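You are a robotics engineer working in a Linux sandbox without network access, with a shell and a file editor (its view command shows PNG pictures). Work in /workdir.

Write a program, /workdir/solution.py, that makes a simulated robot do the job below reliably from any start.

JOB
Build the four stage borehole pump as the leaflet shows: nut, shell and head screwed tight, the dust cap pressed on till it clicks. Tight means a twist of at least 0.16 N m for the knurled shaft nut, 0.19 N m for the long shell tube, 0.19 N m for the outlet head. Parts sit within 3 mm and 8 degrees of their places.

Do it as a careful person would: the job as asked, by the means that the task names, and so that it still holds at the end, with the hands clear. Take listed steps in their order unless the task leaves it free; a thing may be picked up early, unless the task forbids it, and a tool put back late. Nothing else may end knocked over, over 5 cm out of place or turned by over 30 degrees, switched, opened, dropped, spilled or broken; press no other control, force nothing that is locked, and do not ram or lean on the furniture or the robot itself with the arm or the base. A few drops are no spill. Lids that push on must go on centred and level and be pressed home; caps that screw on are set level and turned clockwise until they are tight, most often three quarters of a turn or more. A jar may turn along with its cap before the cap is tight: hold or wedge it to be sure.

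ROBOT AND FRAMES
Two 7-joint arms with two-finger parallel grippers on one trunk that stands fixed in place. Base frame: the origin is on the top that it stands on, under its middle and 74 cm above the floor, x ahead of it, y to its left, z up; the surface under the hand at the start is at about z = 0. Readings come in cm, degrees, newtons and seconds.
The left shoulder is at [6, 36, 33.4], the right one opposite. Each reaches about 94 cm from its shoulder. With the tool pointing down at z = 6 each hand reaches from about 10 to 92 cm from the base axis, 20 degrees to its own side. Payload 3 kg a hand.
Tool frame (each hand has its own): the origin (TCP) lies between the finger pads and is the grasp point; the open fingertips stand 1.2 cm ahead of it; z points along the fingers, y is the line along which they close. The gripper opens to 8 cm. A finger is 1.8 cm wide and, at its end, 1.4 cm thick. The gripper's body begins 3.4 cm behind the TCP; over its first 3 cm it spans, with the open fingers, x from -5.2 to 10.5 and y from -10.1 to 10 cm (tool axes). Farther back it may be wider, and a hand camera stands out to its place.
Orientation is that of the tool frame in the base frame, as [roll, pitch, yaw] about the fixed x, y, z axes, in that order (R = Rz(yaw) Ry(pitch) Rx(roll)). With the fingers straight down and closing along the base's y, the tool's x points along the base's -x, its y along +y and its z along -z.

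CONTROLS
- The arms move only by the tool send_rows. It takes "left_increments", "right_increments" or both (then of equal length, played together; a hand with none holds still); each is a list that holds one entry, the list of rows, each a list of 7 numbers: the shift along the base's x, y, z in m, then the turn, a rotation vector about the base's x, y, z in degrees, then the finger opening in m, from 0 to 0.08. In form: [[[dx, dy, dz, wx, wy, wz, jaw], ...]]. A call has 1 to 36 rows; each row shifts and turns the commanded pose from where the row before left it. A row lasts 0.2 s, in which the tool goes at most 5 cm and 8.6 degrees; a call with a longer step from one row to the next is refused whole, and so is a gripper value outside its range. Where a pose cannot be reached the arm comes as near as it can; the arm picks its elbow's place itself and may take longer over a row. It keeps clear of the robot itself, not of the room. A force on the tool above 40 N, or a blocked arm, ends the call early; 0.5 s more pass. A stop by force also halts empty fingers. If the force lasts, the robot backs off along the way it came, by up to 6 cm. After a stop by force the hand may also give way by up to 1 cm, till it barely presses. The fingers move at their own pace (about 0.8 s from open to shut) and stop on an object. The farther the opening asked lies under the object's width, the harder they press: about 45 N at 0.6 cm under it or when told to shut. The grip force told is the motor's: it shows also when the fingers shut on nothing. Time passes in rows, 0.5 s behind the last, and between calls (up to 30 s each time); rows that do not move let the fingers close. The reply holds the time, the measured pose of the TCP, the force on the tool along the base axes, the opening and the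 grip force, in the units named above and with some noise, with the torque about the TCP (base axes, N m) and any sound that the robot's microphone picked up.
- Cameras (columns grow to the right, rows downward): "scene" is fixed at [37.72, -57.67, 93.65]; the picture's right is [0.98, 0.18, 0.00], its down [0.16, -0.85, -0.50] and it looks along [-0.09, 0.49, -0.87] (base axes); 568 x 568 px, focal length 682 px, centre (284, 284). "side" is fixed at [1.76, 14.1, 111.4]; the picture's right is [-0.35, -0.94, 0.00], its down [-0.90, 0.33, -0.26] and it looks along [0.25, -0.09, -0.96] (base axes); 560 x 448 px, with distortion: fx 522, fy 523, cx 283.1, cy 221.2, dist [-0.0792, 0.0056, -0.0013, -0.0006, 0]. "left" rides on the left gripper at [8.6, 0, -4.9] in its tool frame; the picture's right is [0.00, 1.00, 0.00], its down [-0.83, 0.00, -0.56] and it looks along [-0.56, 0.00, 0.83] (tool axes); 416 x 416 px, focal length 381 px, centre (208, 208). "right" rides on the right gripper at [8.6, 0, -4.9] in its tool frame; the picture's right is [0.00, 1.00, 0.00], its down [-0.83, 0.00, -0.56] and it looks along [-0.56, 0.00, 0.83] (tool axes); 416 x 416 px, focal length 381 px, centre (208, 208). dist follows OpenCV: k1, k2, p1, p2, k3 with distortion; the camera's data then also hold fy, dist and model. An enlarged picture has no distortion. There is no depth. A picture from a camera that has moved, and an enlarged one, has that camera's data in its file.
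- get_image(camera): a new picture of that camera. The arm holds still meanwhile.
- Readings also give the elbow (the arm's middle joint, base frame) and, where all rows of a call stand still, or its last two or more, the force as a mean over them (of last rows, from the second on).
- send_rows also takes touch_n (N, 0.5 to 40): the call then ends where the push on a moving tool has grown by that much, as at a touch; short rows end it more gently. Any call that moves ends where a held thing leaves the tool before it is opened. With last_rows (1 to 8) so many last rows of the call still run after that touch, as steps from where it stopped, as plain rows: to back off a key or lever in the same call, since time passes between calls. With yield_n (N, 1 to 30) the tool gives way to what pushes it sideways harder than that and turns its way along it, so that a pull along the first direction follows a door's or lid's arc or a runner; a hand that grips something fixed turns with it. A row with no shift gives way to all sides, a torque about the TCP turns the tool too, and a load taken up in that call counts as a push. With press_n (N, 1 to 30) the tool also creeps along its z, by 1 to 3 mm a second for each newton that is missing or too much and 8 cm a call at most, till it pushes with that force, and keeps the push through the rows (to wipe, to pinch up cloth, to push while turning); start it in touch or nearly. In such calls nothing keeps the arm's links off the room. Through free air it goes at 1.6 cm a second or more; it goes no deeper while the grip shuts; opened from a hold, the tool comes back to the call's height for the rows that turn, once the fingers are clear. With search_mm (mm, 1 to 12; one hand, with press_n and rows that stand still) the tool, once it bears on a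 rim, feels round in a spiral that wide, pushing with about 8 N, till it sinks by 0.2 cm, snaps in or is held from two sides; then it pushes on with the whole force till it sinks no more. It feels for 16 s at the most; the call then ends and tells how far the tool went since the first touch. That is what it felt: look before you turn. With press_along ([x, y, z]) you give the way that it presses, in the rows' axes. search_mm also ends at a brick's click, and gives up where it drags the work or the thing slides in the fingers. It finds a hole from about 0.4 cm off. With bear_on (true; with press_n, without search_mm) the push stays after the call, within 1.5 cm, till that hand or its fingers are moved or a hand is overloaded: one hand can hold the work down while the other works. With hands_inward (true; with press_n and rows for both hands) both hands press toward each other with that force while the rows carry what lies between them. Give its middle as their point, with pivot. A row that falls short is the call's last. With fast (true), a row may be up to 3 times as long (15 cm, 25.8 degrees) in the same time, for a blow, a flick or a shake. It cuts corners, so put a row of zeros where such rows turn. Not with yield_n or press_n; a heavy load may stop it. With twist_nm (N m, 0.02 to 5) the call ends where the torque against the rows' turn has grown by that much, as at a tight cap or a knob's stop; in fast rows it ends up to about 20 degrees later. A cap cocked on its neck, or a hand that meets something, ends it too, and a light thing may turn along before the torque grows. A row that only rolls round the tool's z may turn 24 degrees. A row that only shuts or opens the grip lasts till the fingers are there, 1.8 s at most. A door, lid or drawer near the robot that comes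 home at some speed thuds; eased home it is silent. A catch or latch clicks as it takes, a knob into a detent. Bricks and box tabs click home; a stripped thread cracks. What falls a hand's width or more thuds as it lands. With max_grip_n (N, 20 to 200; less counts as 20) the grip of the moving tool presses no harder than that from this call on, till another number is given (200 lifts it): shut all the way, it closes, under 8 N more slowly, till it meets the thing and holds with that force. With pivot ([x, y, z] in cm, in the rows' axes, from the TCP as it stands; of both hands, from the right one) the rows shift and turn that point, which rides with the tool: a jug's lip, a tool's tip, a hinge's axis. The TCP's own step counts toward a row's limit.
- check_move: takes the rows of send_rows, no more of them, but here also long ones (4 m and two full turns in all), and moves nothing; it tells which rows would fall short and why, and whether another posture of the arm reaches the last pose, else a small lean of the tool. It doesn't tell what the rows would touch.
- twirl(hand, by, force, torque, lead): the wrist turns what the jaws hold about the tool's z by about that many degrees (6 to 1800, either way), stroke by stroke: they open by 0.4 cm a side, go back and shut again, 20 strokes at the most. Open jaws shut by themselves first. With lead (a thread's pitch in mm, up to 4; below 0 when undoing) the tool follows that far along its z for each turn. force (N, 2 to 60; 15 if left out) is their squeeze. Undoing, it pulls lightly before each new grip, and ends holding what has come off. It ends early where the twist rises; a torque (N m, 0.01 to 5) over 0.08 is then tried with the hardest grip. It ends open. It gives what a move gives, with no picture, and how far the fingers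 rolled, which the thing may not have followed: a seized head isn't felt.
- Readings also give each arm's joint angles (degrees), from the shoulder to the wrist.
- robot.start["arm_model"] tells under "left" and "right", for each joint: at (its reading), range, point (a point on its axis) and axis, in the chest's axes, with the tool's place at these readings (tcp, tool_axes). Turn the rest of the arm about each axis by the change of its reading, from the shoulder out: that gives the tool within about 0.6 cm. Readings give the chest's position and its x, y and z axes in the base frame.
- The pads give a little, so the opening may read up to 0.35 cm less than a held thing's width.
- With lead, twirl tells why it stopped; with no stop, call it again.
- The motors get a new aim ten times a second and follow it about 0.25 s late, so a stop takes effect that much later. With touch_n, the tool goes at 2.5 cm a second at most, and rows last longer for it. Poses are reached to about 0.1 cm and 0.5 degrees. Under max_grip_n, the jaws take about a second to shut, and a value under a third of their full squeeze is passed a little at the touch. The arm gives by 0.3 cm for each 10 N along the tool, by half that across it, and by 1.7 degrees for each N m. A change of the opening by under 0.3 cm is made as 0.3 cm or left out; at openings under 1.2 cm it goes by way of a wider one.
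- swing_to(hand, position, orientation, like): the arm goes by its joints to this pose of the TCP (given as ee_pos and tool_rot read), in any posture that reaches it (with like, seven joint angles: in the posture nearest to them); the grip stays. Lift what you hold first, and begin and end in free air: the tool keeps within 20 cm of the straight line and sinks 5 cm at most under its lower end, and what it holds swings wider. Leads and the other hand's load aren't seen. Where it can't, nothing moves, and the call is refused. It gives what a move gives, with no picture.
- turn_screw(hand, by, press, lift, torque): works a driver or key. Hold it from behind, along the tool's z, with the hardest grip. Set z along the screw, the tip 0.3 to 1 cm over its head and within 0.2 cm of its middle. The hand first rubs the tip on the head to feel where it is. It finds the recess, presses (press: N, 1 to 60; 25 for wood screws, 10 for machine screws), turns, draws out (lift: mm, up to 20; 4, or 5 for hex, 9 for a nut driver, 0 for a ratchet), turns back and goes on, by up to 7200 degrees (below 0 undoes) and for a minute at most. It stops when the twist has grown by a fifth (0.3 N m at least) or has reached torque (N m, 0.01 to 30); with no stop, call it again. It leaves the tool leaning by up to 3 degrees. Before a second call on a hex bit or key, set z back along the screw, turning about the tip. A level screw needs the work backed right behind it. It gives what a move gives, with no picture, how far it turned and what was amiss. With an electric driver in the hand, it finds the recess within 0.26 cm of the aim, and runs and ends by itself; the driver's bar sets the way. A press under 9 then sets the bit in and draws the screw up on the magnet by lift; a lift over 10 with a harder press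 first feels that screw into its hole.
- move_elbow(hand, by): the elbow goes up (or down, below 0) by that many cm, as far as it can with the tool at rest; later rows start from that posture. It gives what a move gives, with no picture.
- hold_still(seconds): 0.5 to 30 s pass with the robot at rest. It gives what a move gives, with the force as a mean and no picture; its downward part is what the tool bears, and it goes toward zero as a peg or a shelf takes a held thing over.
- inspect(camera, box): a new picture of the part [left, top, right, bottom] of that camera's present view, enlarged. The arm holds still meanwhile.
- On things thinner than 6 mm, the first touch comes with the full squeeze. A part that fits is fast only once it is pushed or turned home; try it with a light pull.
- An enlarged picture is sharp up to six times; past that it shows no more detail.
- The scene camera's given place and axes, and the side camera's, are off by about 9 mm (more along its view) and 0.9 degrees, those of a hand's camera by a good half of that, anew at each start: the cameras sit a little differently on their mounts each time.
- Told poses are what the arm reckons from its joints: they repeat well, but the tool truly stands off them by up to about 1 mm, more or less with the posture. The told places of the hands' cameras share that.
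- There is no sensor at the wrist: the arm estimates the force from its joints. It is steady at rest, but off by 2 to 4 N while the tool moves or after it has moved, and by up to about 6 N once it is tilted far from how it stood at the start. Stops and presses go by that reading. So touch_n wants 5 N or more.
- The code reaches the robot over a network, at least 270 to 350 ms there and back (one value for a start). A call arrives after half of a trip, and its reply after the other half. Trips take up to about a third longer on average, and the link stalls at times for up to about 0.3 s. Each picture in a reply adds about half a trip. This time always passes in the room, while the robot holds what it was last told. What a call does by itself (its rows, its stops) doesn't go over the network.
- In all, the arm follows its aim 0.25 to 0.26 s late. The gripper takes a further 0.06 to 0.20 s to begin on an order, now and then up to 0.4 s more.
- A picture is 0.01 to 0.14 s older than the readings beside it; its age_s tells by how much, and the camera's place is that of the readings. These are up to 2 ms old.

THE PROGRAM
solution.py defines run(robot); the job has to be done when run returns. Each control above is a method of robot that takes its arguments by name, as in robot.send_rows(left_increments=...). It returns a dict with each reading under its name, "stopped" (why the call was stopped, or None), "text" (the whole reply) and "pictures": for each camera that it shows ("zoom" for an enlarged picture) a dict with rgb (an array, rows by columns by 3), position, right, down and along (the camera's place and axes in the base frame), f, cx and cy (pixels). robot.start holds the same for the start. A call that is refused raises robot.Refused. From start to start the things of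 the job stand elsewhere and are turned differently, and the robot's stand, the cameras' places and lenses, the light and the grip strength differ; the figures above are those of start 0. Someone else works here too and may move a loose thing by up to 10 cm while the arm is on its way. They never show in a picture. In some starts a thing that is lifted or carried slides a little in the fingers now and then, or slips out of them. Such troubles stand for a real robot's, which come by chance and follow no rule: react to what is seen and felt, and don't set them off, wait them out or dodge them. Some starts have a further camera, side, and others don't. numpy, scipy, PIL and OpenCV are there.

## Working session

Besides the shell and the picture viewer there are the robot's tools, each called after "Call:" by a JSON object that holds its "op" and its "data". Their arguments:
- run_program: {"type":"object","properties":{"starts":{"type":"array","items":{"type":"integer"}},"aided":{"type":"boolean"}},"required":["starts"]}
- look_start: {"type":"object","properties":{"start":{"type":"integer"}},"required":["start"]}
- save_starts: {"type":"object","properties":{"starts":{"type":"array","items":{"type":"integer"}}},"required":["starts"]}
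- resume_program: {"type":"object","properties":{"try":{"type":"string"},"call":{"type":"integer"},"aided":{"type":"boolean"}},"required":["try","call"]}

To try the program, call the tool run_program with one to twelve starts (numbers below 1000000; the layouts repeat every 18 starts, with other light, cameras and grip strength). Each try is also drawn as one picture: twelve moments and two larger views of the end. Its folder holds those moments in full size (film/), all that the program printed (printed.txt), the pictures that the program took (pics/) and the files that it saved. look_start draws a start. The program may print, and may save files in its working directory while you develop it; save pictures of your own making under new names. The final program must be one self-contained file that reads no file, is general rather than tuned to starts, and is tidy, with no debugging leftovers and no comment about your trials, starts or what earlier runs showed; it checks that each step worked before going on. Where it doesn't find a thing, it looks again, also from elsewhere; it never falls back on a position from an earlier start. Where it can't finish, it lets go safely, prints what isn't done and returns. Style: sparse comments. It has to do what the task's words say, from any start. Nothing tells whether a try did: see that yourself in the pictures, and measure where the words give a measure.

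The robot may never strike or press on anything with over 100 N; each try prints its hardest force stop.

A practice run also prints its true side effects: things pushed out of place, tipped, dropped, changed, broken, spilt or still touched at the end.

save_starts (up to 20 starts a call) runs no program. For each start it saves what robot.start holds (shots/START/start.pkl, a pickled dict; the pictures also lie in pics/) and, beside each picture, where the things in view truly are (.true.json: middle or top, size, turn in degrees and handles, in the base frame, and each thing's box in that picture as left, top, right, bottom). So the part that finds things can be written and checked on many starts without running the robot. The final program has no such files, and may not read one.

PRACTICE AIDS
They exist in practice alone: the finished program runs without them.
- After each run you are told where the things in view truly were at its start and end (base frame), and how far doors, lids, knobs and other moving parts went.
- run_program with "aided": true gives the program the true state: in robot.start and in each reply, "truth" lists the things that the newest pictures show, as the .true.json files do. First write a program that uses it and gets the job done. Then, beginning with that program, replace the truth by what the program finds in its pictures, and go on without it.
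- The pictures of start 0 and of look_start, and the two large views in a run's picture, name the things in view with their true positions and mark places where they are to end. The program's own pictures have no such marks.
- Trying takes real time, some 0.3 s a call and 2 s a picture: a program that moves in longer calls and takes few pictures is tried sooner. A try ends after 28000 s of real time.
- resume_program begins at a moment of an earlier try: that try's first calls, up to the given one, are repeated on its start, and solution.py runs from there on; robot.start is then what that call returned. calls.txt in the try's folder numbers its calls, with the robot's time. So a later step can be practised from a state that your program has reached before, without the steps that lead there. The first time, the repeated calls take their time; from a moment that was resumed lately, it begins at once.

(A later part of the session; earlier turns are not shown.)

Call:
{"op": "run_program", "data": {"starts": [0,1,2,3,4,5], "aided": true}}

```text
start 0: the program ran to its end; ended at 47 s after 27 calls; force stops 0; side effects: none; picture: runs/015_start0/film.png
truly, at the start (base frame, cm): strainer sleeve middle [25.7, 20.9, 1.4], turned -80.0 degrees; stage bowl middle [11.4, -8.1, 0.8], turned 74.0 degrees; stage impeller middle [47.3, -5.7, 0.9], turned 15.0 degrees; diffuser plate middle [19.4, 36.0, 0.5], turned 58.0 degrees; stage bowl middle [27.6, 3.3, 0.8], turned -58.0 degrees; stage impeller middle [37.9, -36.4, 0.9], turned -25.0 degrees; diffuser plate middle [36.2, 25.2, 0.5], turned 114.0 degrees; stage bowl middle [35.1, 14.2, 0.8], turned 64.0 degrees; stage impeller middle [27.2, -25.3, 0.9], turned 167.0 degrees; diffuser plate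 middle [3.7, -21.6, 0.5], turned -147.0 degrees; stage bowl middle [11.3, 6.8, 0.8], turned -146.0 degrees; stage impeller middle [35.0, -4.5, 0.9], turned -165.0 degrees; diffuser plate middle [41.3, -17.5, 0.5], turned -23.0 degrees; top bearing middle [14.0, 19.0, 0.7], turned 58.0 degrees; check valve middle [32.7, -17.5, 2.1], turned -96.0 degrees; knurled shaft nut middle [40.8, -8.4, 0.6], turned -108.0 degrees
truly, at the end (base frame, cm): strainer sleeve middle [25.7, 20.9, 1.4], turned -80.0 degrees; stage bowl middle [11.4, -8.1, 0.8], turned 74.0 degrees; stage impeller middle [47.3, -5.7, 0.9], turned 15.0 degrees; diffuser plate middle [19.4, 36.0, 0.5], turned 58.0 degrees; stage bowl middle [27.6, 3.3, 0.8], turned -58.0 degrees; stage impeller middle [37.9, -36.4, 0.9], turned -25.0 degrees; diffuser plate middle [36.2, 25.2, 0.5], turned 114.0 degrees; stage bowl middle [35.1, 14.2, 0.8], turned 64.0 degrees; stage impeller middle [27.2, -25.3, 0.9], turned 167.0 degrees; diffuser plate middle [3.7, -21.6, 0.5], turned -147.0 degrees; stage bowl middle [11.3, 6.8, 0.8], turned -146.0 degrees; stage impeller middle [35.0, -4.5, 0.9], turned -165.0 degrees; diffuser plate middle [41.3, -17.5, 0.5], turned -23.0 degrees; top bearing middle [14.0, 19.0, 0.7], turned 58.0 degrees; check valve middle [32.7, -17.5, 2.1], turned -96.0 degrees; knurled shaft nut middle [40.8, -8.4, 0.6], turned -108.0 degrees
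43.1, -13.97, 37.35] [179.8, -29.1, -179.7] F[0.8, -1.2, -0.7] Tz0.18 w8.0 0.0
  [3] 5.0 hold_still r  {'seconds': 0.5} -> [43.11, -13.99, 37.36] [179.7, -29.2, -179.7] F[0.9, -1.1, -0.8] Tz0.19 w8.0 0.2
  [4] get_image right survey_42_-14
  [5] 8.1 swing_to r dq 1  -> [45.1, -42.04, 37.35] [179.8, -29.2, 180.0] F[1.5, -0.5, -1.2] Tz0.1 w8.0 0.0
  [6] 9.5 hold_still r  {'seconds': 0.5} -> [45.1, -42.03, 37.35] [179.9, -29.2, 180.0] F[1.3, -0.6, -1.1] Tz0.09 w8.0 0.1
  [7] get_image right survey_44_-42
  [8] 12.7 swing_to r dq 1  -> [16.52, -44.93, 37.31] [-180.0, -29.0, 120.1] F[1.1, -1.2, 1.4] Tz0.2 w8.0 0.1
  [9] 14.1 hold_still r  {'seconds': 0.5} -> [16.55, -44.95, 37.32] [-179.9, -29.0, 120.2] F[0.9, -1.3, 1.3] Tz0.21 w8.0 0.0
  [10] get_image right survey_16_-44
  [11] 19.3 swing_to r dq 2  -> [10.58, -13.05, 37.33] [-179.8, -29.3, -120.1] F[0.5, -2.7, -3.4] Tz0.23 w8.0 0.2
  [12] 20.6 hold_still r  {'seconds': 0.5} -> [10.6, -13.07, 37.34] [-179.9, -29.3, -120.1] F[0.4, -2.7, -3.5] Tz0.24 w8.0 0.1
  [13] get_image right survey_10_-14
  [14] 23.7 send_rows r n7 d[1.45, 19.72, -0.71] w[12.7, -3.4, 29.9] j8.0  -> [11.96, 6.76, 36.62] [179.9, -16.3, -89.7] F[-0.4, -1.5, -1.6] Tz0.45 w8.0 0.0
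  [15] 25.1 hold_still r  {'seconds': 0.5} -> [11.99, 6.71, 36.64] [179.9, -16.2, -89.9] F[-0.4, -1.0, -1.2] Tz0.52 w8.0 0.0
  [16] get_image right survey_12_14
  [17] 30.1 swing_to r dq 1  -> [39.34, -49.53, 40.01] [179.9, 0.2, 158.3] F[0.7, -0.6, 0.1] Tz0.3 w8.0 0.0
  [18] 31.8 swing_to r dq 0  -> [36.13, -61.36, 41.52] [-179.9, -0.1, 140.1] F[0.8, -0.9, -1.3] Tz0.43 w8.0 0.1
  [19] 34.5 send_rows l n8 d[-3.32, -22.95, -4.34] w[19.1, 22.8, -39.1] j8.0  -> [42.57, 12.98, 37.43] [-180.0, -29.1, 120.0] F[-1.5, 3.3, 0.5] Tz-0.14 w8.0 0.0
  [20] 36.0 hold_still l  {'seconds': 0.5} -> [42.6, 13.02, 37.41] [-180.0, -29.0, 120.1] F[-2.4, 2.2, 0.7] Tz-0.22 w8.0 0.0
  [21] get_image left survey_42_14
  [22] 39.5 send_rows l n10 d[2.0, 28.0, 0.0] w[-0.0, -0.0, -0.0] j8.0  -> [44.54, 41.1, 37.4] [-179.9, -28.9, 120.0] F[-1.7, 0.2, -0.9] Tz-0.03 w8.0 0.0
  [23] 41.0 hold_still l  {'seconds': 0.5} -> [44.54, 41.05, 37.39] [180.0, -29.0, 120.1] F[-1.5, 0.2, -1.0] Tz-0.02 w8.0 0.1
  [24] get_image left survey_44_42
  [25] 44.5 swing_to l dq 4  -> [22.49, 41.1, 37.32] [179.9, -29.2, 120.2] F[-2.0, 1.2, -0.4] Tz0.09 w8.0 0.2
  [26] 45.9 hold_still l  {'seconds': 0.5} -> [22.51, 41.1, 37.34] [179.9, -29.2, 120.2] F[-1.8, 1.1, -0.5] Tz0.12 w8.0 0.0
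  [27] get_image left survey_22_42

start 1: the program ran to its end; ended at 46 s after 27 calls; force stops 0; side effects: none; picture: runs/015_start1/film.png
truly, at the start (base frame, cm): strainer sleeve middle [32.8, 7.2, 1.4], turned 2.0 degrees; stage bowl middle [21.5, -3.1, 0.8], turned -86.0 degrees; stage impeller middle [28.6, -9.3, 0.9], turned -58.0 degrees; diffuser plate middle [12.3, 6.1, 0.5], turned 83.0 degrees; stage bowl middle [20.9, 13.2, 0.8], turned -121.0 degrees; stage impeller middle [24.7, -28.8, 0.9], turned -66.0 degrees; diffuser plate middle [11.2, 18.3, 0.5], turned 33.0 degrees; stage bowl middle [22.8, 23.1, 0.8], turned 79.0 degrees; stage impeller middle [35.7, -32.5, 0.9], turned -47.0 degrees; diffuser plate middle [45.1, -43.7, 0.5], turned 41.0 degrees; stage bowl middle [32.3, 16.0, 0.8], turned 177.0 degrees; stage impeller middle [19.0, -35.9, 0.9], turned -164.0 degrees; diffuser plate middle [45.5, -21.5, 0.5], turned 111.0 degrees; top bearing middle [20.4, -13.6, 0.7], turned -29.0 degrees; check valve middle [18.4, -23.1, 2.1], turned 140.0 degrees; knurled shaft nut middle [38.9, 6.2, 0.6], turned 20.0 degrees
truly, at the end (base frame, cm): strainer sleeve middle [32.8, 7.2, 1.4], turned 2.0 degrees; stage bowl middle [21.5, -3.1, 0.8], turned -86.0 degrees; stage impeller middle [28.6, -9.3, 0.9], turned -58.0 degrees; diffuser plate middle [12.3, 6.1, 0.5], turned 83.0 degrees; stage bowl middle [20.9, 13.2, 0.8], turned -121.0 degrees; stage impeller middle [24.7, -28.8, 0.9], turned -66.0 degrees; diffuser plate middle [11.2, 18.3, 0.5], turned 33.0 degrees; stage bowl middle [22.8, 23.1, 0.8], turned 79.0 degrees; stage impeller middle [35.7, -32.5, 0.9], turned -47.0 degrees; diffuser plate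 middle [45.1, -43.7, 0.5], turned 41.0 degrees; stage bowl middle [32.3, 16.0, 0.8], turned 177.0 degrees; stage impeller middle [19.0, -35.9, 0.9], turned -164.0 degrees; diffuser plate middle [45.5, -21.5, 0.5], turned 111.0 degrees; top bearing middle [20.4, -13.6, 0.7], turned -29.0 degrees; check valve middle [18.4, -23.1, 2.1], turned 140.0 degrees; knurled shaft nut middle [38.9, 6.2, 0.6], turned 20.0 degrees
 dq 2  -> [43.09, -14.01, 37.32] [-179.6, -29.2, 180.0] F[3.1, 0.3, 1.2] Tz-0.09 w8.0 0.1
  [3] 5.5 hold_still r  {'seconds': 0.5} -> [43.12, -14.03, 37.37] [-179.8, -29.2, -180.0] F[3.0, 0.1, 1.2] Tz0.02 w8.0 0.1
  [4] get_image right survey_42_-14
  [5] 8.6 swing_to r dq 0  -> [45.09, -42.02, 37.38] [179.9, -29.2, -179.9] F[0.9, 0.9, 0.2] Tz0.02 w8.0 0.1
  [6] 10.0 hold_still r  {'seconds': 0.5} -> [45.09, -42.03, 37.38] [179.9, -29.2, -179.9] F[0.9, 0.8, 0.1] Tz0.01 w8.0 0.1
  [7] get_image right survey_44_-42
  [8] 13.2 swing_to r dq 1  -> [16.53, -44.92, 37.34] [179.9, -29.3, 120.1] F[2.5, 1.7, 2.1] Tz0.11 w8.0 0.0
  [9] 14.5 hold_still r  {'seconds': 0.5} -> [16.55, -44.93, 37.36] [179.9, -29.2, 120.1] F[2.6, 1.7, 2.2] Tz0.09 w8.0 0.1
  [10] get_image right survey_16_-44
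  [11] 19.7 swing_to r dq 2  -> [10.56, -13.01, 37.34] [179.8, -29.1, -119.8] F[2.1, -0.7, 2.0] Tz-0.28 w8.0 0.0
  [12] 21.1 hold_still r  {'seconds': 0.5} -> [10.56, -13.01, 37.34] [-179.9, -29.2, -120.0] F[1.8, -0.2, 1.6] Tz-0.15 w8.0 0.0
  [13] get_image right survey_10_-14
  [14] 24.0 send_rows r n7 d[1.45, 19.72, -0.71] w[12.7, -3.4, 29.9] j8.0  -> [11.99, 6.76, 36.59] [179.9, -16.5, -89.7] F[2.1, -1.8, 1.2] Tz-0.14 w8.0 0.0
  [15] 25.4 hold_still r  {'seconds': 0.5} -> [12.04, 6.69, 36.59] [179.9, -16.3, -89.9] F[2.3, -1.6, 1.4] Tz-0.17 w8.0 0.0
  [16] get_image right survey_12_14
  [17] 30.4 swing_to r dq 1  -> [39.37, -49.52, 40.0] [179.8, 0.0, 157.8] F[2.0, 2.7, -0.6] Tz-0.01 w8.0 0.0
  [18] 32.3 swing_to r dq 0  -> [36.08, -61.34, 41.5] [179.8, -0.1, 140.0] F[2.0, 0.8, 0.4] Tz-0.12 w8.0 0.1
  [19] 34.7 send_rows l n8 d[-3.32, -22.97, -4.33] w[19.1, 22.8, -39.1] j8.0  -> [42.61, 13.03, 37.41] [179.5, -29.3, 120.0] F[-1.0, 1.5, -0.4] Tz0.09 w8.0 0.0
  [20] 36.1 hold_still l  {'seconds': 0.5} -> [42.6, 13.03, 37.37] [179.6, -29.2, 120.2] F[-1.3, 2.7, 0.0] Tz0.12 w8.0 0.1
  [21] get_image left survey_42_14
  [22] 39.5 send_rows l n10 d[2.0, 28.0, 0.0] w[-0.0, -0.0, 0.0] j8.0  -> [44.61, 41.14, 37.35] [179.9, -29.0, 120.0] F[-1.0, 1.0, -0.8] Tz0.13 w8.0 0.0
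  [23] 40.9 hold_still l  {'seconds': 0.5} -> [44.59, 41.07, 37.34] [179.8, -29.1, 120.1] F[-0.9, 0.9, -0.9] Tz0.12 w8.0 0.1
  [24] get_image left survey_44_42
  [25] 44.2 swing_to l dq 4  -> [22.55, 41.07, 37.32] [179.9, -29.0, 119.9] F[-1.7, 1.5, 0.3] Tz0.18 w8.0 0.0
  [26] 45.7 hold_still l  {'seconds': 0.5} -> [22.57, 41.07, 37.34] [179.9, -29.0, 119.9] F[-1.8, 1.5, 0.4] Tz0.16 w8.0 0.1
  [27] get_image left survey_22_42

start 2: the program ran to its end; ended at 47 s after 27 calls; force stops 0; side effects: none; picture: runs/015_start2/film.png
truly, at the start (base frame, cm): strainer sleeve middle [45.0, 16.4, 1.4], turned -25.0 degrees; stage bowl middle [37.5, -15.0, 0.8], turned -173.0 degrees; stage impeller middle [48.2, 7.1, 0.9], turned -45.0 degrees; diffuser plate middle [18.1, 14.0, 0.5], turned -101.0 degrees; stage bowl middle [32.1, 13.7, 0.8], turned -161.0 degrees; stage impeller middle [44.6, -24.3, 0.9], turned 128.0 degrees; diffuser plate middle [23.9, 29.0, 0.5], turned 62.0 degrees; stage bowl middle [7.7, 19.4, 0.8], turned 169.0 degrees; stage impeller middle [48.6, -6.9, 0.9], turned 140.0 degrees; diffuser plate middle [10.8, -18.8, 0.5], turned -47.0 degrees; stage bowl middle [55.5, 27.2, 0.8], turned 91.0 degrees; stage impeller middle [44.2, -34.3, 0.9], turned 6.0 degrees; diffuser plate middle [17.1, -5.9, 0.5], turned 138.0 degrees; top bearing middle [46.3, -15.7, 0.7], turned 139.0 degrees; check valve middle [25.7, -6.4, 2.1], turned -83.0 degrees; knurled shaft nut middle [43.7, 26.2, 0.6], turned -17.0 degrees
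truly, at the end (base frame, cm): strainer sleeve middle [45.0, 16.4, 1.4], turned -25.0 degrees; stage bowl middle [37.5, -15.0, 0.8], turned -173.0 degrees; stage impeller middle [48.2, 7.1, 0.9], turned -45.0 degrees; diffuser plate middle [18.1, 14.0, 0.5], turned -101.0 degrees; stage bowl middle [32.1, 13.7, 0.8], turned -161.0 degrees; stage impeller middle [44.6, -24.3, 0.9], turned 128.0 degrees; diffuser plate middle [23.9, 29.0, 0.5], turned 62.0 degrees; stage bowl middle [7.7, 19.4, 0.8], turned 169.0 degrees; stage impeller middle [48.6, -6.9, 0.9], turned 140.0 degrees; diffuser plate middle [10.8, -18.8, 0.5], turned -47.0 degrees; stage bowl middle [55.5, 27.2, 0.8], turned 91.0 degrees; stage impeller middle [44.2, -34.3, 0.9], turned 6.0 degrees; diffuser plate middle [17.1, -5.9, 0.5], turned 138.0 degrees; top bearing middle [46.3, -15.7, 0.7], turned 139.0 degrees; check valve middle [25.7, -6.4, 2.1], turned -83.0 degrees; knurled shaft nut middle [43.7, 26.2, 0.6], turned -17.0 degrees
 1  -> [16.54, -44.99, 37.38] [-179.9, -29.1, 120.1] F[2.4, 0.2, -0.7] Tz0.12 w8.01 0.0
      >> head pan, tilt: [3.2, 63.1]
  [9] 14.0 hold_still r  {'seconds': 0.5} -> [16.53, -44.99, 37.37] [180.0, -29.1, 120.1] F[2.3, 0.6, -0.5] Tz0.17 w8.01 0.1
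      >> head pan, tilt: [3.2, 63.1]
  [10] get_image right survey_16_-44
  [11] 19.1 swing_to r dq 2  -> [10.52, -13.07, 37.35] [-179.7, -29.2, -120.2] F[0.3, -0.4, -0.4] Tz-0.18 w8.01 0.0
      >> head pan, tilt: [3.2, 63.1]
  [12] 20.4 hold_still r  {'seconds': 0.5} -> [10.52, -13.07, 37.35] [-179.8, -29.2, -120.2] F[0.3, -0.4, -0.3] Tz-0.14 w8.01 0.0
      >> head pan, tilt: [3.2, 63.1]
  [13] get_image right survey_10_-14
  [14] 23.3 send_rows r n7 d[1.45, 19.72, -0.71] w[12.7, -3.4, 29.9] j8.0  -> [11.98, 6.79, 36.57] [179.8, -16.6, -89.8] F[-0.3, 0.5, -0.1] Tz-0.07 w8.01 0.1
      >> head pan, tilt: [3.2, 63.1]
  [15] 24.6 hold_still r  {'seconds': 0.5} -> [12.03, 6.72, 36.6] [179.9, -16.4, -90.0] F[0.0, 1.1, 0.2] Tz-0.04 w8.01 0.1
      >> head pan, tilt: [3.2, 63.1]
  [16] get_image right survey_12_14
  [17] 29.8 swing_to r dq 1  -> [39.34, -49.52, 40.01] [-179.9, 0.2, 157.8] F[0.9, 0.5, -1.3] Tz-0.19 w8.01 0.2
      >> head pan, tilt: [3.2, 63.1]
  [18] 31.4 swing_to r dq 1  -> [36.1, -61.29, 41.55] [179.7, -0.1, 140.1] F[2.0, 1.4, -1.7] Tz-0.2 w8.01 0.1
      >> head pan, tilt: [3.2, 63.1]
  [19] 34.6 send_rows l n8 d[-3.33, -22.96, -4.33] w[19.1, 22.8, -39.1] j8.0  -> [42.57, 13.14, 37.39] [-179.9, -29.1, 119.9] F[-0.6, 1.2, 2.2] Tz0.04 w8.01 0.1
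      >> head pan, tilt: [3.2, 63.1]
  [20] 36.0 hold_still l  {'seconds': 0.5} -> [42.57, 13.13, 37.4] [-179.9, -29.1, 119.9] F[-0.5, 1.1, 2.4] Tz0.03 w8.01 0.1
      >> head pan, tilt: [3.2, 63.1]
  [21] get_image left survey_42_14
  [22] 40.1 send_rows l n10 d[2.0, 28.0, 0.0] w[-0.0, -0.0, -0.0] j8.0  -> [44.55, 40.99, 37.41] [-179.9, -29.1, 119.9] F[-1.1, -0.6, -0.4] Tz-0.06 w8.01 0.1
      >> head pan, tilt: [3.2, 63.1]
  [23] 41.4 hold_still l  {'seconds': 0.5} -> [44.55, 40.99, 37.41] [-179.9, -29.1, 119.9] F[-1.0, -0.7, -0.4] Tz-0.06 w8.01 0.0
      >> head pan, tilt: [3.2, 63.1]
  [24] get_image left survey_44_42
  [25] 44.7 swing_to l dq 4  -> [22.58, 41.04, 37.3] [179.9, -29.3, 120.0] F[0.5, -0.3, 0.8] Tz0.2 w8.01 0.1
      >> head pan, tilt: [3.2, 63.1]
  [26] 46.0 hold_still l  {'seconds': 0.5} -> [22.6, 41.03, 37.33] [179.9, -29.3, 120.0] F[0.4, -0.3, 0.8] Tz0.2 w8.01 0.1
      >> head pan, tilt: [3.2, 63.1]
  [27] get_image left survey_22_42

start 3: the program ran to its end; ended at 49 s after 27 calls; force stops 0; side effects: none; picture: runs/015_start3/film.png
truly, at the start (base frame, cm): strainer sleeve middle [26.3, -15.2, 1.4], turned 5.0 degrees; stage bowl middle [30.9, 21.6, 0.8], turned 139.0 degrees; stage impeller middle [26.9, -39.5, 0.9], turned 67.0 degrees; diffuser plate middle [48.5, -10.9, 0.5], turned -79.0 degrees; stage bowl middle [32.6, 39.1, 0.8], turned 134.0 degrees; stage impeller middle [19.8, -25.9, 0.9], turned -148.0 degrees; diffuser plate middle [43.9, 26.0, 0.5], turned 12.0 degrees; stage bowl middle [10.8, 15.7, 0.8], turned 129.0 degrees; stage impeller middle [18.1, -13.1, 0.9], turned 120.0 degrees; diffuser plate middle [47.7, -19.3, 0.5], turned 177.0 degrees; stage bowl middle [28.3, 9.3, 0.8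], turned 47.0 degrees; stage impeller middle [42.4, -38.4, 0.9], turned 116.0 degrees; diffuser plate middle [26.8, -28.9, 0.5], turned 4.0 degrees; top bearing middle [23.7, -3.9, 0.7], turned -6.0 degrees; check valve middle [38.4, -26.2, 2.1], turned -169.0 degrees; knurled shaft nut middle [16.6, 9.2, 0.6], turned -165.0 degrees
truly, at the end (base frame, cm): strainer sleeve middle [26.3, -15.2, 1.4], turned 5.0 degrees; stage bowl middle [30.9, 21.6, 0.8], turned 139.0 degrees; stage impeller middle [26.9, -39.5, 0.9], turned 67.0 degrees; diffuser plate middle [48.5, -10.9, 0.5], turned -79.0 degrees; stage bowl middle [32.6, 39.1, 0.8], turned 134.0 degrees; stage impeller middle [19.8, -25.9, 0.9], turned -148.0 degrees; diffuser plate middle [43.9, 26.0, 0.5], turned 12.0 degrees; stage bowl middle [10.8, 15.7, 0.8], turned 129.0 degrees; stage impeller middle [18.1, -13.1, 0.9], turned 120.0 degrees; diffuser plate middle [47.7, -19.3, 0.5], turned 177.0 degrees; stage bowl middle [28.3, 9.3, 0.8], turned 47.0 degrees; stage impeller middle [42.4, -38.4, 0.9], turned 116.0 degrees; diffuser plate middle [26.8, -28.9, 0.5], turned 4.0 degrees; top bearing middle [23.7, -3.9, 0.7], turned -6.0 degrees; check valve middle [38.4, -26.2, 2.1], turned -169.0 degrees; knurled shaft nut middle [16.6, 9.2, 0.6], turned -165.0 degrees
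 [179.9, -29.1, -119.9] F[1.6, -0.4, 0.8] Tz0.23 w8.0 0.1
  [3] 6.4 hold_still r  {'seconds': 0.5} -> [42.56, -13.05, 37.31] [-180.0, -29.1, -119.8] F[1.5, -0.4, 0.3] Tz0.09 w8.0 0.2
  [4] get_image right survey_42_-14
  [5] 10.1 send_rows r n10 d[2.55, -28.96, -0.0] w[-0.0, 0.0, -60.0] j8.0  -> [45.15, -42.02, 37.3] [179.8, -29.2, -179.7] F[0.4, 0.2, 0.9] Tz0.02 w8.0 0.0
  [6] 11.5 hold_still r  {'seconds': 0.5} -> [45.15, -41.98, 37.31] [179.8, -29.2, -179.6] F[0.4, 0.1, 1.1] Tz0.02 w8.0 0.0
  [7] get_image right survey_44_-42
  [8] 14.7 swing_to r dq 1  -> [16.59, -44.97, 37.37] [179.9, -29.2, 119.8] F[0.9, 0.2, 0.5] Tz0.01 w8.0 0.1
  [9] 16.0 hold_still r  {'seconds': 0.5} -> [16.59, -44.97, 37.36] [180.0, -29.2, 120.0] F[1.0, 0.4, 0.3] Tz0.01 w8.0 0.0
  [10] get_image right survey_16_-44
  [11] 21.3 swing_to r dq 2  -> [10.53, -12.99, 37.37] [179.9, -29.3, -119.7] F[0.4, 0.3, -0.6] Tz0.2 w8.0 0.0
  [12] 22.6 hold_still r  {'seconds': 0.5} -> [10.59, -13.06, 37.39] [179.9, -29.2, -119.9] F[0.1, 0.5, -0.7] Tz0.2 w8.0 0.0
  [13] get_image right survey_10_-14
  [14] 25.8 send_rows r n7 d[1.45, 19.72, -0.71] w[12.7, -3.4, 29.9] j8.0  -> [12.04, 6.75, 36.62] [179.9, -16.3, -90.0] F[-0.4, -1.7, 0.7] Tz0.1 w8.0 0.1
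  [15] 27.2 hold_still r  {'seconds': 0.5} -> [12.05, 6.72, 36.61] [179.9, -16.2, -90.1] F[-0.4, -1.6, 0.4] Tz0.11 w8.0 0.1
  [16] get_image right survey_12_14
  [17] 32.3 swing_to r dq 0  -> [39.38, -49.52, 40.01] [179.8, 0.0, 158.0] F[2.2, 2.1, -0.4] Tz0.04 w8.0 0.1
  [18] 34.0 swing_to r dq 0  -> [36.08, -61.32, 41.58] [179.7, 0.0, 140.0] F[0.5, -0.5, -1.2] Tz0.16 w8.0 0.1
  [19] 37.3 send_rows l n8 d[-3.33, -22.95, -4.33] w[19.1, 22.8, -39.1] j8.0  -> [42.5, 13.06, 37.3] [179.8, -29.1, 120.3] F[2.4, 0.1, 1.3] Tz0.2 w8.0 0.0
  [20] 38.7 hold_still l  {'seconds': 0.5} -> [42.5, 13.06, 37.3] [179.8, -29.1, 120.2] F[2.2, 0.0, 1.3] Tz0.21 w8.0 0.1
  [21] get_image left survey_42_14
  [22] 42.3 send_rows l n10 d[2.0, 28.0, 0.0] w[-0.0, -0.0, 0.0] j8.0  -> [44.49, 41.07, 37.36] [179.8, -29.0, 120.2] F[2.0, -0.7, 2.9] Tz0.03 w8.0 0.0
  [23] 43.7 hold_still l  {'seconds': 0.5} -> [44.5, 41.08, 37.36] [179.8, -29.1, 120.2] F[1.8, -0.7, 3.2] Tz0.02 w8.0 0.1
  [24] get_image left survey_44_42
  [25] 47.2 swing_to l dq 4  -> [22.56, 41.14, 37.33] [179.7, -29.3, 120.3] F[2.8, -0.3, 2.0] Tz0.09 w8.0 0.0
  [26] 48.6 hold_still l  {'seconds': 0.5} -> [22.58, 41.13, 37.35] [179.7, -29.3, 120.2] F[2.9, -0.3, 1.9] Tz0.1 w8.0 0.2
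  [27] get_image left survey_22_42

start 4: the program ran to its end; ended at 45 s after 27 calls; force stops 0; side effects: none; picture: runs/015_start4/film.png
truly, at the start (base frame, cm): strainer sleeve middle [24.3, -14.4, 1.4], turned 74.0 degrees; stage bowl middle [19.7, -2.1, 0.8], turned -76.0 degrees; stage impeller middle [30.3, 9.8, 0.9], turned 166.0 degrees; diffuser plate middle [21.1, 19.4, 0.5], turned -175.0 degrees; stage bowl middle [49.6, 38.2, 0.8], turned 164.0 degrees; stage impeller middle [11.8, -11.7, 0.9], turned -63.0 degrees; diffuser plate middle [38.3, 25.6, 0.5], turned 81.0 degrees; stage bowl middle [40.2, 35.3, 0.8], turned 7.0 degrees; stage impeller middle [38.2, -30.8, 0.9], turned -141.0 degrees; diffuser plate middle [46.1, -32.6, 0.5], turned 145.0 degrees; stage bowl middle [48.4, -10.9, 0.8], turned 174.0 degrees; stage impeller middle [39.5, -20.5, 0.9], turned 44.0 degrees; diffuser plate middle [49.0, -22.5, 0.5], turned -165.0 degrees; top bearing middle [28.5, -45.9, 0.7], turned -2.0 degrees; check valve middle [19.4, -26.1, 2.1], turned -53.0 degrees; knurled shaft nut middle [24.3, 8.7, 0.6], turned 175.0 degrees
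truly, at the end (base frame, cm): strainer sleeve middle [24.3, -14.4, 1.4], turned 74.0 degrees; stage bowl middle [19.7, -2.1, 0.8], turned -76.0 degrees; stage impeller middle [30.3, 9.8, 0.9], turned 166.0 degrees; diffuser plate middle [21.1, 19.4, 0.5], turned -175.0 degrees; stage bowl middle [49.6, 38.2, 0.8], turned 164.0 degrees; stage impeller middle [11.8, -11.7, 0.9], turned -63.0 degrees; diffuser plate middle [38.3, 25.6, 0.5], turned 81.0 degrees; stage bowl middle [40.2, 35.3, 0.8], turned 7.0 degrees; stage impeller middle [38.2, -30.8, 0.9], turned -141.0 degrees; diffuser plate middle [46.1, -32.6, 0.5], turned 145.0 degrees; stage bowl middle [48.4, -10.9, 0.8], turned 174.0 degrees; stage impeller middle [39.5, -20.5, 0.9], turned 44.0 degrees; diffuser plate middle [49.0, -22.5, 0.5], turned -165.0 degrees; top bearing middle [28.5, -45.9, 0.7], turned -2.0 degrees; check valve middle [19.4, -26.1, 2.1], turned -53.0 degrees; knurled shaft nut middle [24.3, 8.7, 0.6], turned 175.0 degrees
 [43.12, -14.03, 37.35] [-179.8, -29.1, -179.9] F[0.3, -0.5, 0.6] Tz0.02 w8.0 0.0
  [3] 5.6 hold_still r  {'seconds': 0.5} -> [43.11, -14.02, 37.33] [-179.9, -29.2, -179.9] F[0.2, -0.5, 0.5] Tz0.03 w8.0 0.1
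  [4] get_image right survey_42_-14
  [5] 8.4 swing_to r dq 1  -> [45.05, -41.99, 37.34] [-179.9, -29.2, 179.9] F[-0.7, 0.4, 0.1] Tz0.14 w8.0 0.1
  [6] 9.7 hold_still r  {'seconds': 0.5} -> [45.14, -42.01, 37.34] [-179.8, -29.2, 179.9] F[-0.6, 0.1, 0.0] Tz0.17 w8.0 0.1
  [7] get_image right survey_44_-42
  [8] 12.8 swing_to r dq 1  -> [16.5, -44.97, 37.33] [179.8, -29.0, 120.3] F[-1.2, -0.6, 0.5] Tz0.11 w8.0 0.1
  [9] 14.1 hold_still r  {'seconds': 0.5} -> [16.51, -44.98, 37.33] [179.9, -29.0, 119.9] F[-1.0, -0.9, 0.6] Tz0.16 w8.0 0.0
  [10] get_image right survey_16_-44
  [11] 19.2 swing_to r dq 2  -> [10.54, -13.05, 37.34] [-179.7, -29.3, -120.1] F[1.0, -0.6, 0.2] Tz0.12 w8.0 0.0
  [12] 20.5 hold_still r  {'seconds': 0.5} -> [10.56, -13.06, 37.34] [-179.8, -29.3, -120.2] F[1.0, -0.3, 0.3] Tz0.14 w8.0 0.3
  [13] get_image right survey_10_-14
  [14] 23.4 send_rows r n7 d[1.45, 19.72, -0.71] w[12.7, -3.4, 29.9] j8.0  -> [12.0, 6.69, 36.59] [-180.0, -16.3, -89.9] F[-1.4, -0.6, 0.0] Tz0.02 w8.0 0.0
  [15] 24.7 hold_still r  {'seconds': 0.5} -> [12.01, 6.72, 36.59] [180.0, -16.2, -90.1] F[-1.4, -0.4, 0.4] Tz0.03 w8.0 0.3
  [16] get_image right survey_12_14
  [17] 29.7 swing_to r dq 0  -> [39.38, -49.5, 40.01] [179.9, 0.1, 157.9] F[-0.3, 1.2, -1.0] Tz-0.02 w8.0 0.1
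  [18] 31.5 swing_to r dq 0  -> [36.11, -61.3, 41.5] [-179.7, 0.0, 140.0] F[-1.1, -0.3, -0.3] Tz0.04 w8.0 0.1
  [19] 33.9 send_rows l n8 d[-3.32, -22.97, -4.32] w[19.1, 22.8, -39.1] j8.0  -> [42.6, 12.94, 37.31] [180.0, -29.4, 120.0] F[3.7, 0.2, -0.4] Tz0.23 w8.0 0.0
  [20] 35.3 hold_still l  {'seconds': 0.5} -> [42.61, 13.0, 37.32] [-180.0, -29.3, 120.1] F[3.8, 0.1, -0.5] Tz0.21 w8.0 0.0
  [21] get_image left survey_42_14
  [22] 38.6 send_rows l n10 d[2.0, 28.0, 0.0] w[-0.0, -0.0, -0.0] j8.0  -> [44.58, 41.05, 37.3] [-179.9, -29.2, 120.1] F[2.0, -0.5, -1.7] Tz0.17 w8.0 0.1
  [23] 39.9 hold_still l  {'seconds': 0.5} -> [44.58, 41.03, 37.3] [-180.0, -29.3, 120.1] F[2.3, -0.4, -1.8] Tz0.19 w8.0 0.0
  [24] get_image left survey_44_42
  [25] 43.1 swing_to l dq 4  -> [22.56, 41.02, 37.31] [180.0, -28.9, 120.0] F[3.2, -0.1, -2.0] Tz0.15 w8.0 0.1
  [26] 44.4 hold_still l  {'seconds': 0.5} -> [22.53, 40.99, 37.31] [179.8, -29.3, 120.0] F[3.1, -0.2, -2.2] Tz0.14 w8.0 0.0
  [27] get_image left survey_22_42

start 5: the program ran to its end; ended at 46 s after 27 calls; force stops 0; side effects: none; picture: runs/015_start5/film.png
truly, at the start (base frame, cm): strainer sleeve middle [47.1, 12.6, 1.4], turned -50.0 degrees; stage bowl middle [54.6, 43.5, 0.8], turned 147.0 degrees; stage impeller middle [10.7, 24.8, 0.9], turned 9.0 degrees; diffuser plate middle [36.6, 30.8, 0.5], turned 59.0 degrees; stage bowl middle [21.1, 19.7, 0.8], turned -93.0 degrees; stage impeller middle [40.4, -15.1, 0.9], turned -32.0 degrees; diffuser plate middle [23.8, 39.3, 0.5], turned -135.0 degrees; stage bowl middle [19.3, 31.5, 0.8], turned 8.0 degrees; stage impeller middle [8.7, 12.0, 0.9], turned 3.0 degrees; diffuser plate middle [29.8, 20.3, 0.5], turned 109.0 degrees; stage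 bowl middle [45.1, 27.4, 0.8], turned -133.0 degrees; stage impeller middle [28.5, -3.3, 0.9], turned 43.0 degrees; diffuser plate middle [20.9, -10.0, 0.5], turned 111.0 degrees; top bearing middle [40.4, -7.1, 0.7], turned 4.0 degrees; check valve middle [44.2, -24.6, 2.1], turned -16.0 degrees; knurled shaft nut middle [39.5, -1.1, 0.6], turned 35.0 degrees
truly, at the end (base frame, cm): strainer sleeve middle [47.1, 12.6, 1.4], turned -50.0 degrees; stage bowl middle [54.6, 43.5, 0.8], turned 147.0 degrees; stage impeller middle [10.7, 24.8, 0.9], turned 9.0 degrees; diffuser plate middle [36.6, 30.8, 0.5], turned 59.0 degrees; stage bowl middle [21.1, 19.7, 0.8], turned -93.0 degrees; stage impeller middle [40.4, -15.1, 0.9], turned -32.0 degrees; diffuser plate middle [23.8, 39.3, 0.5], turned -135.0 degrees; stage bowl middle [19.3, 31.5, 0.8], turned 8.0 degrees; stage impeller middle [8.7, 12.0, 0.9], turned 3.0 degrees; diffuser plate middle [29.8, 20.3, 0.5], turned 109.0 degrees; stage bowl middle [45.1, 27.4, 0.8], turned -133.0 degrees; stage impeller middle [28.5, -3.3, 0.9], turned 43.0 degrees; diffuser plate middle [20.9, -10.0, 0.5], turned 111.0 degrees; top bearing middle [40.4, -7.1, 0.7], turned 4.0 degrees; check valve middle [44.2, -24.6, 2.1], turned -16.0 degrees; knurled shaft nut middle [39.5, -1.1, 0.6], turned 35.0 degrees
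, -0.5, -2.3] Tz-0.13 w8.0 0.1
  [3] 5.5 hold_still r  {'seconds': 0.5} -> [43.13, -14.01, 37.36] [-179.9, -29.0, 180.0] F[1.0, -0.5, -2.6] Tz-0.15 w8.0 0.0
  [4] get_image right survey_42_-14
  [5] 8.5 swing_to r dq 1  -> [45.07, -42.07, 37.34] [179.8, -29.2, -179.9] F[0.8, 0.6, -0.6] Tz0.04 w8.0 0.1
  [6] 9.8 hold_still r  {'seconds': 0.5} -> [45.09, -42.02, 37.33] [179.8, -29.2, -179.9] F[0.8, 0.5, -0.5] Tz0.03 w8.0 0.2
  [7] get_image right survey_44_-42
  [8] 12.9 swing_to r dq 1  -> [16.52, -44.95, 37.37] [-179.9, -29.0, 120.0] F[2.3, -1.0, -0.8] Tz0.08 w8.0 0.1
  [9] 14.2 hold_still r  {'seconds': 0.5} -> [16.55, -44.96, 37.38] [-179.9, -29.1, 120.2] F[2.3, -1.0, -0.9] Tz0.08 w8.0 0.0
  [10] get_image right survey_16_-44
  [11] 19.3 swing_to r dq 2  -> [10.57, -13.03, 37.38] [179.9, -29.2, -119.9] F[1.7, -2.4, -0.8] Tz-0.14 w8.0 0.0
  [12] 20.7 hold_still r  {'seconds': 0.5} -> [10.57, -13.05, 37.38] [179.9, -29.2, -120.0] F[1.8, -2.4, -0.7] Tz-0.17 w8.0 0.1
  [13] get_image right survey_10_-14
  [14] 23.6 send_rows r n7 d[1.45, 19.72, -0.71] w[12.7, -3.4, 29.9] j8.0  -> [12.0, 6.71, 36.59] [-179.9, -16.4, -89.9] F[1.4, -1.8, -0.6] Tz0.01 w8.0 0.1
  [15] 25.0 hold_still r  {'seconds': 0.5} -> [12.01, 6.69, 36.62] [-179.9, -16.2, -90.1] F[1.4, -1.3, -0.5] Tz-0.04 w8.0 0.1
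  [16] get_image right survey_12_14
  [17] 29.9 swing_to r dq 0  -> [39.38, -49.51, 39.98] [-179.9, 0.1, 158.0] F[2.1, -0.5, -1.2] Tz-0.01 w8.0 0.0
  [18] 31.7 swing_to r dq 0  -> [36.11, -61.32, 41.5] [180.0, 0.1, 139.9] F[2.2, -0.5, -0.5] Tz0.05 w8.0 0.1
  [19] 34.1 send_rows l n8 d[-3.33, -22.96, -4.32] w[19.1, 22.8, -39.1] j8.0  -> [42.42, 13.15, 37.37] [-179.9, -29.1, 120.0] F[-0.5, 1.7, -1.0] Tz0.2 w8.0 0.1
  [20] 35.5 hold_still l  {'seconds': 0.5} -> [42.42, 13.15, 37.37] [-179.9, -29.2, 119.9] F[-1.1, 1.4, -1.3] Tz0.15 w8.0 0.1
  [21] get_image left survey_42_14
  [22] 39.6 send_rows l n10 d[2.41, 28.41, -0.0] w[0.0, 0.0, 30.0] j8.0  -> [44.95, 41.4, 37.39] [-179.8, -29.1, 149.8] F[1.4, -1.4, 0.3] Tz0.13 w8.0 0.0
  [23] 40.9 hold_still l  {'seconds': 0.5} -> [44.94, 41.4, 37.39] [-179.8, -29.1, 149.8] F[1.3, -1.2, 0.3] Tz0.13 w8.0 0.0
  [24] get_image left survey_44_42
  [25] 44.1 send_rows l n8 d[-22.0, 0.0, 0.0] w[0.0, -0.0, 0.0] j8.0  -> [22.92, 41.44, 37.3] [-179.8, -29.1, 149.8] F[1.5, 0.3, -1.0] Tz0.11 w8.0 0.0
  [26] 45.5 hold_still l  {'seconds': 0.5} -> [22.89, 41.42, 37.4] [-179.8, -29.1, 149.8] F[0.1, 0.1, -0.3] Tz0.11 w8.0 0.1
  [27] get_image left survey_22_42
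```

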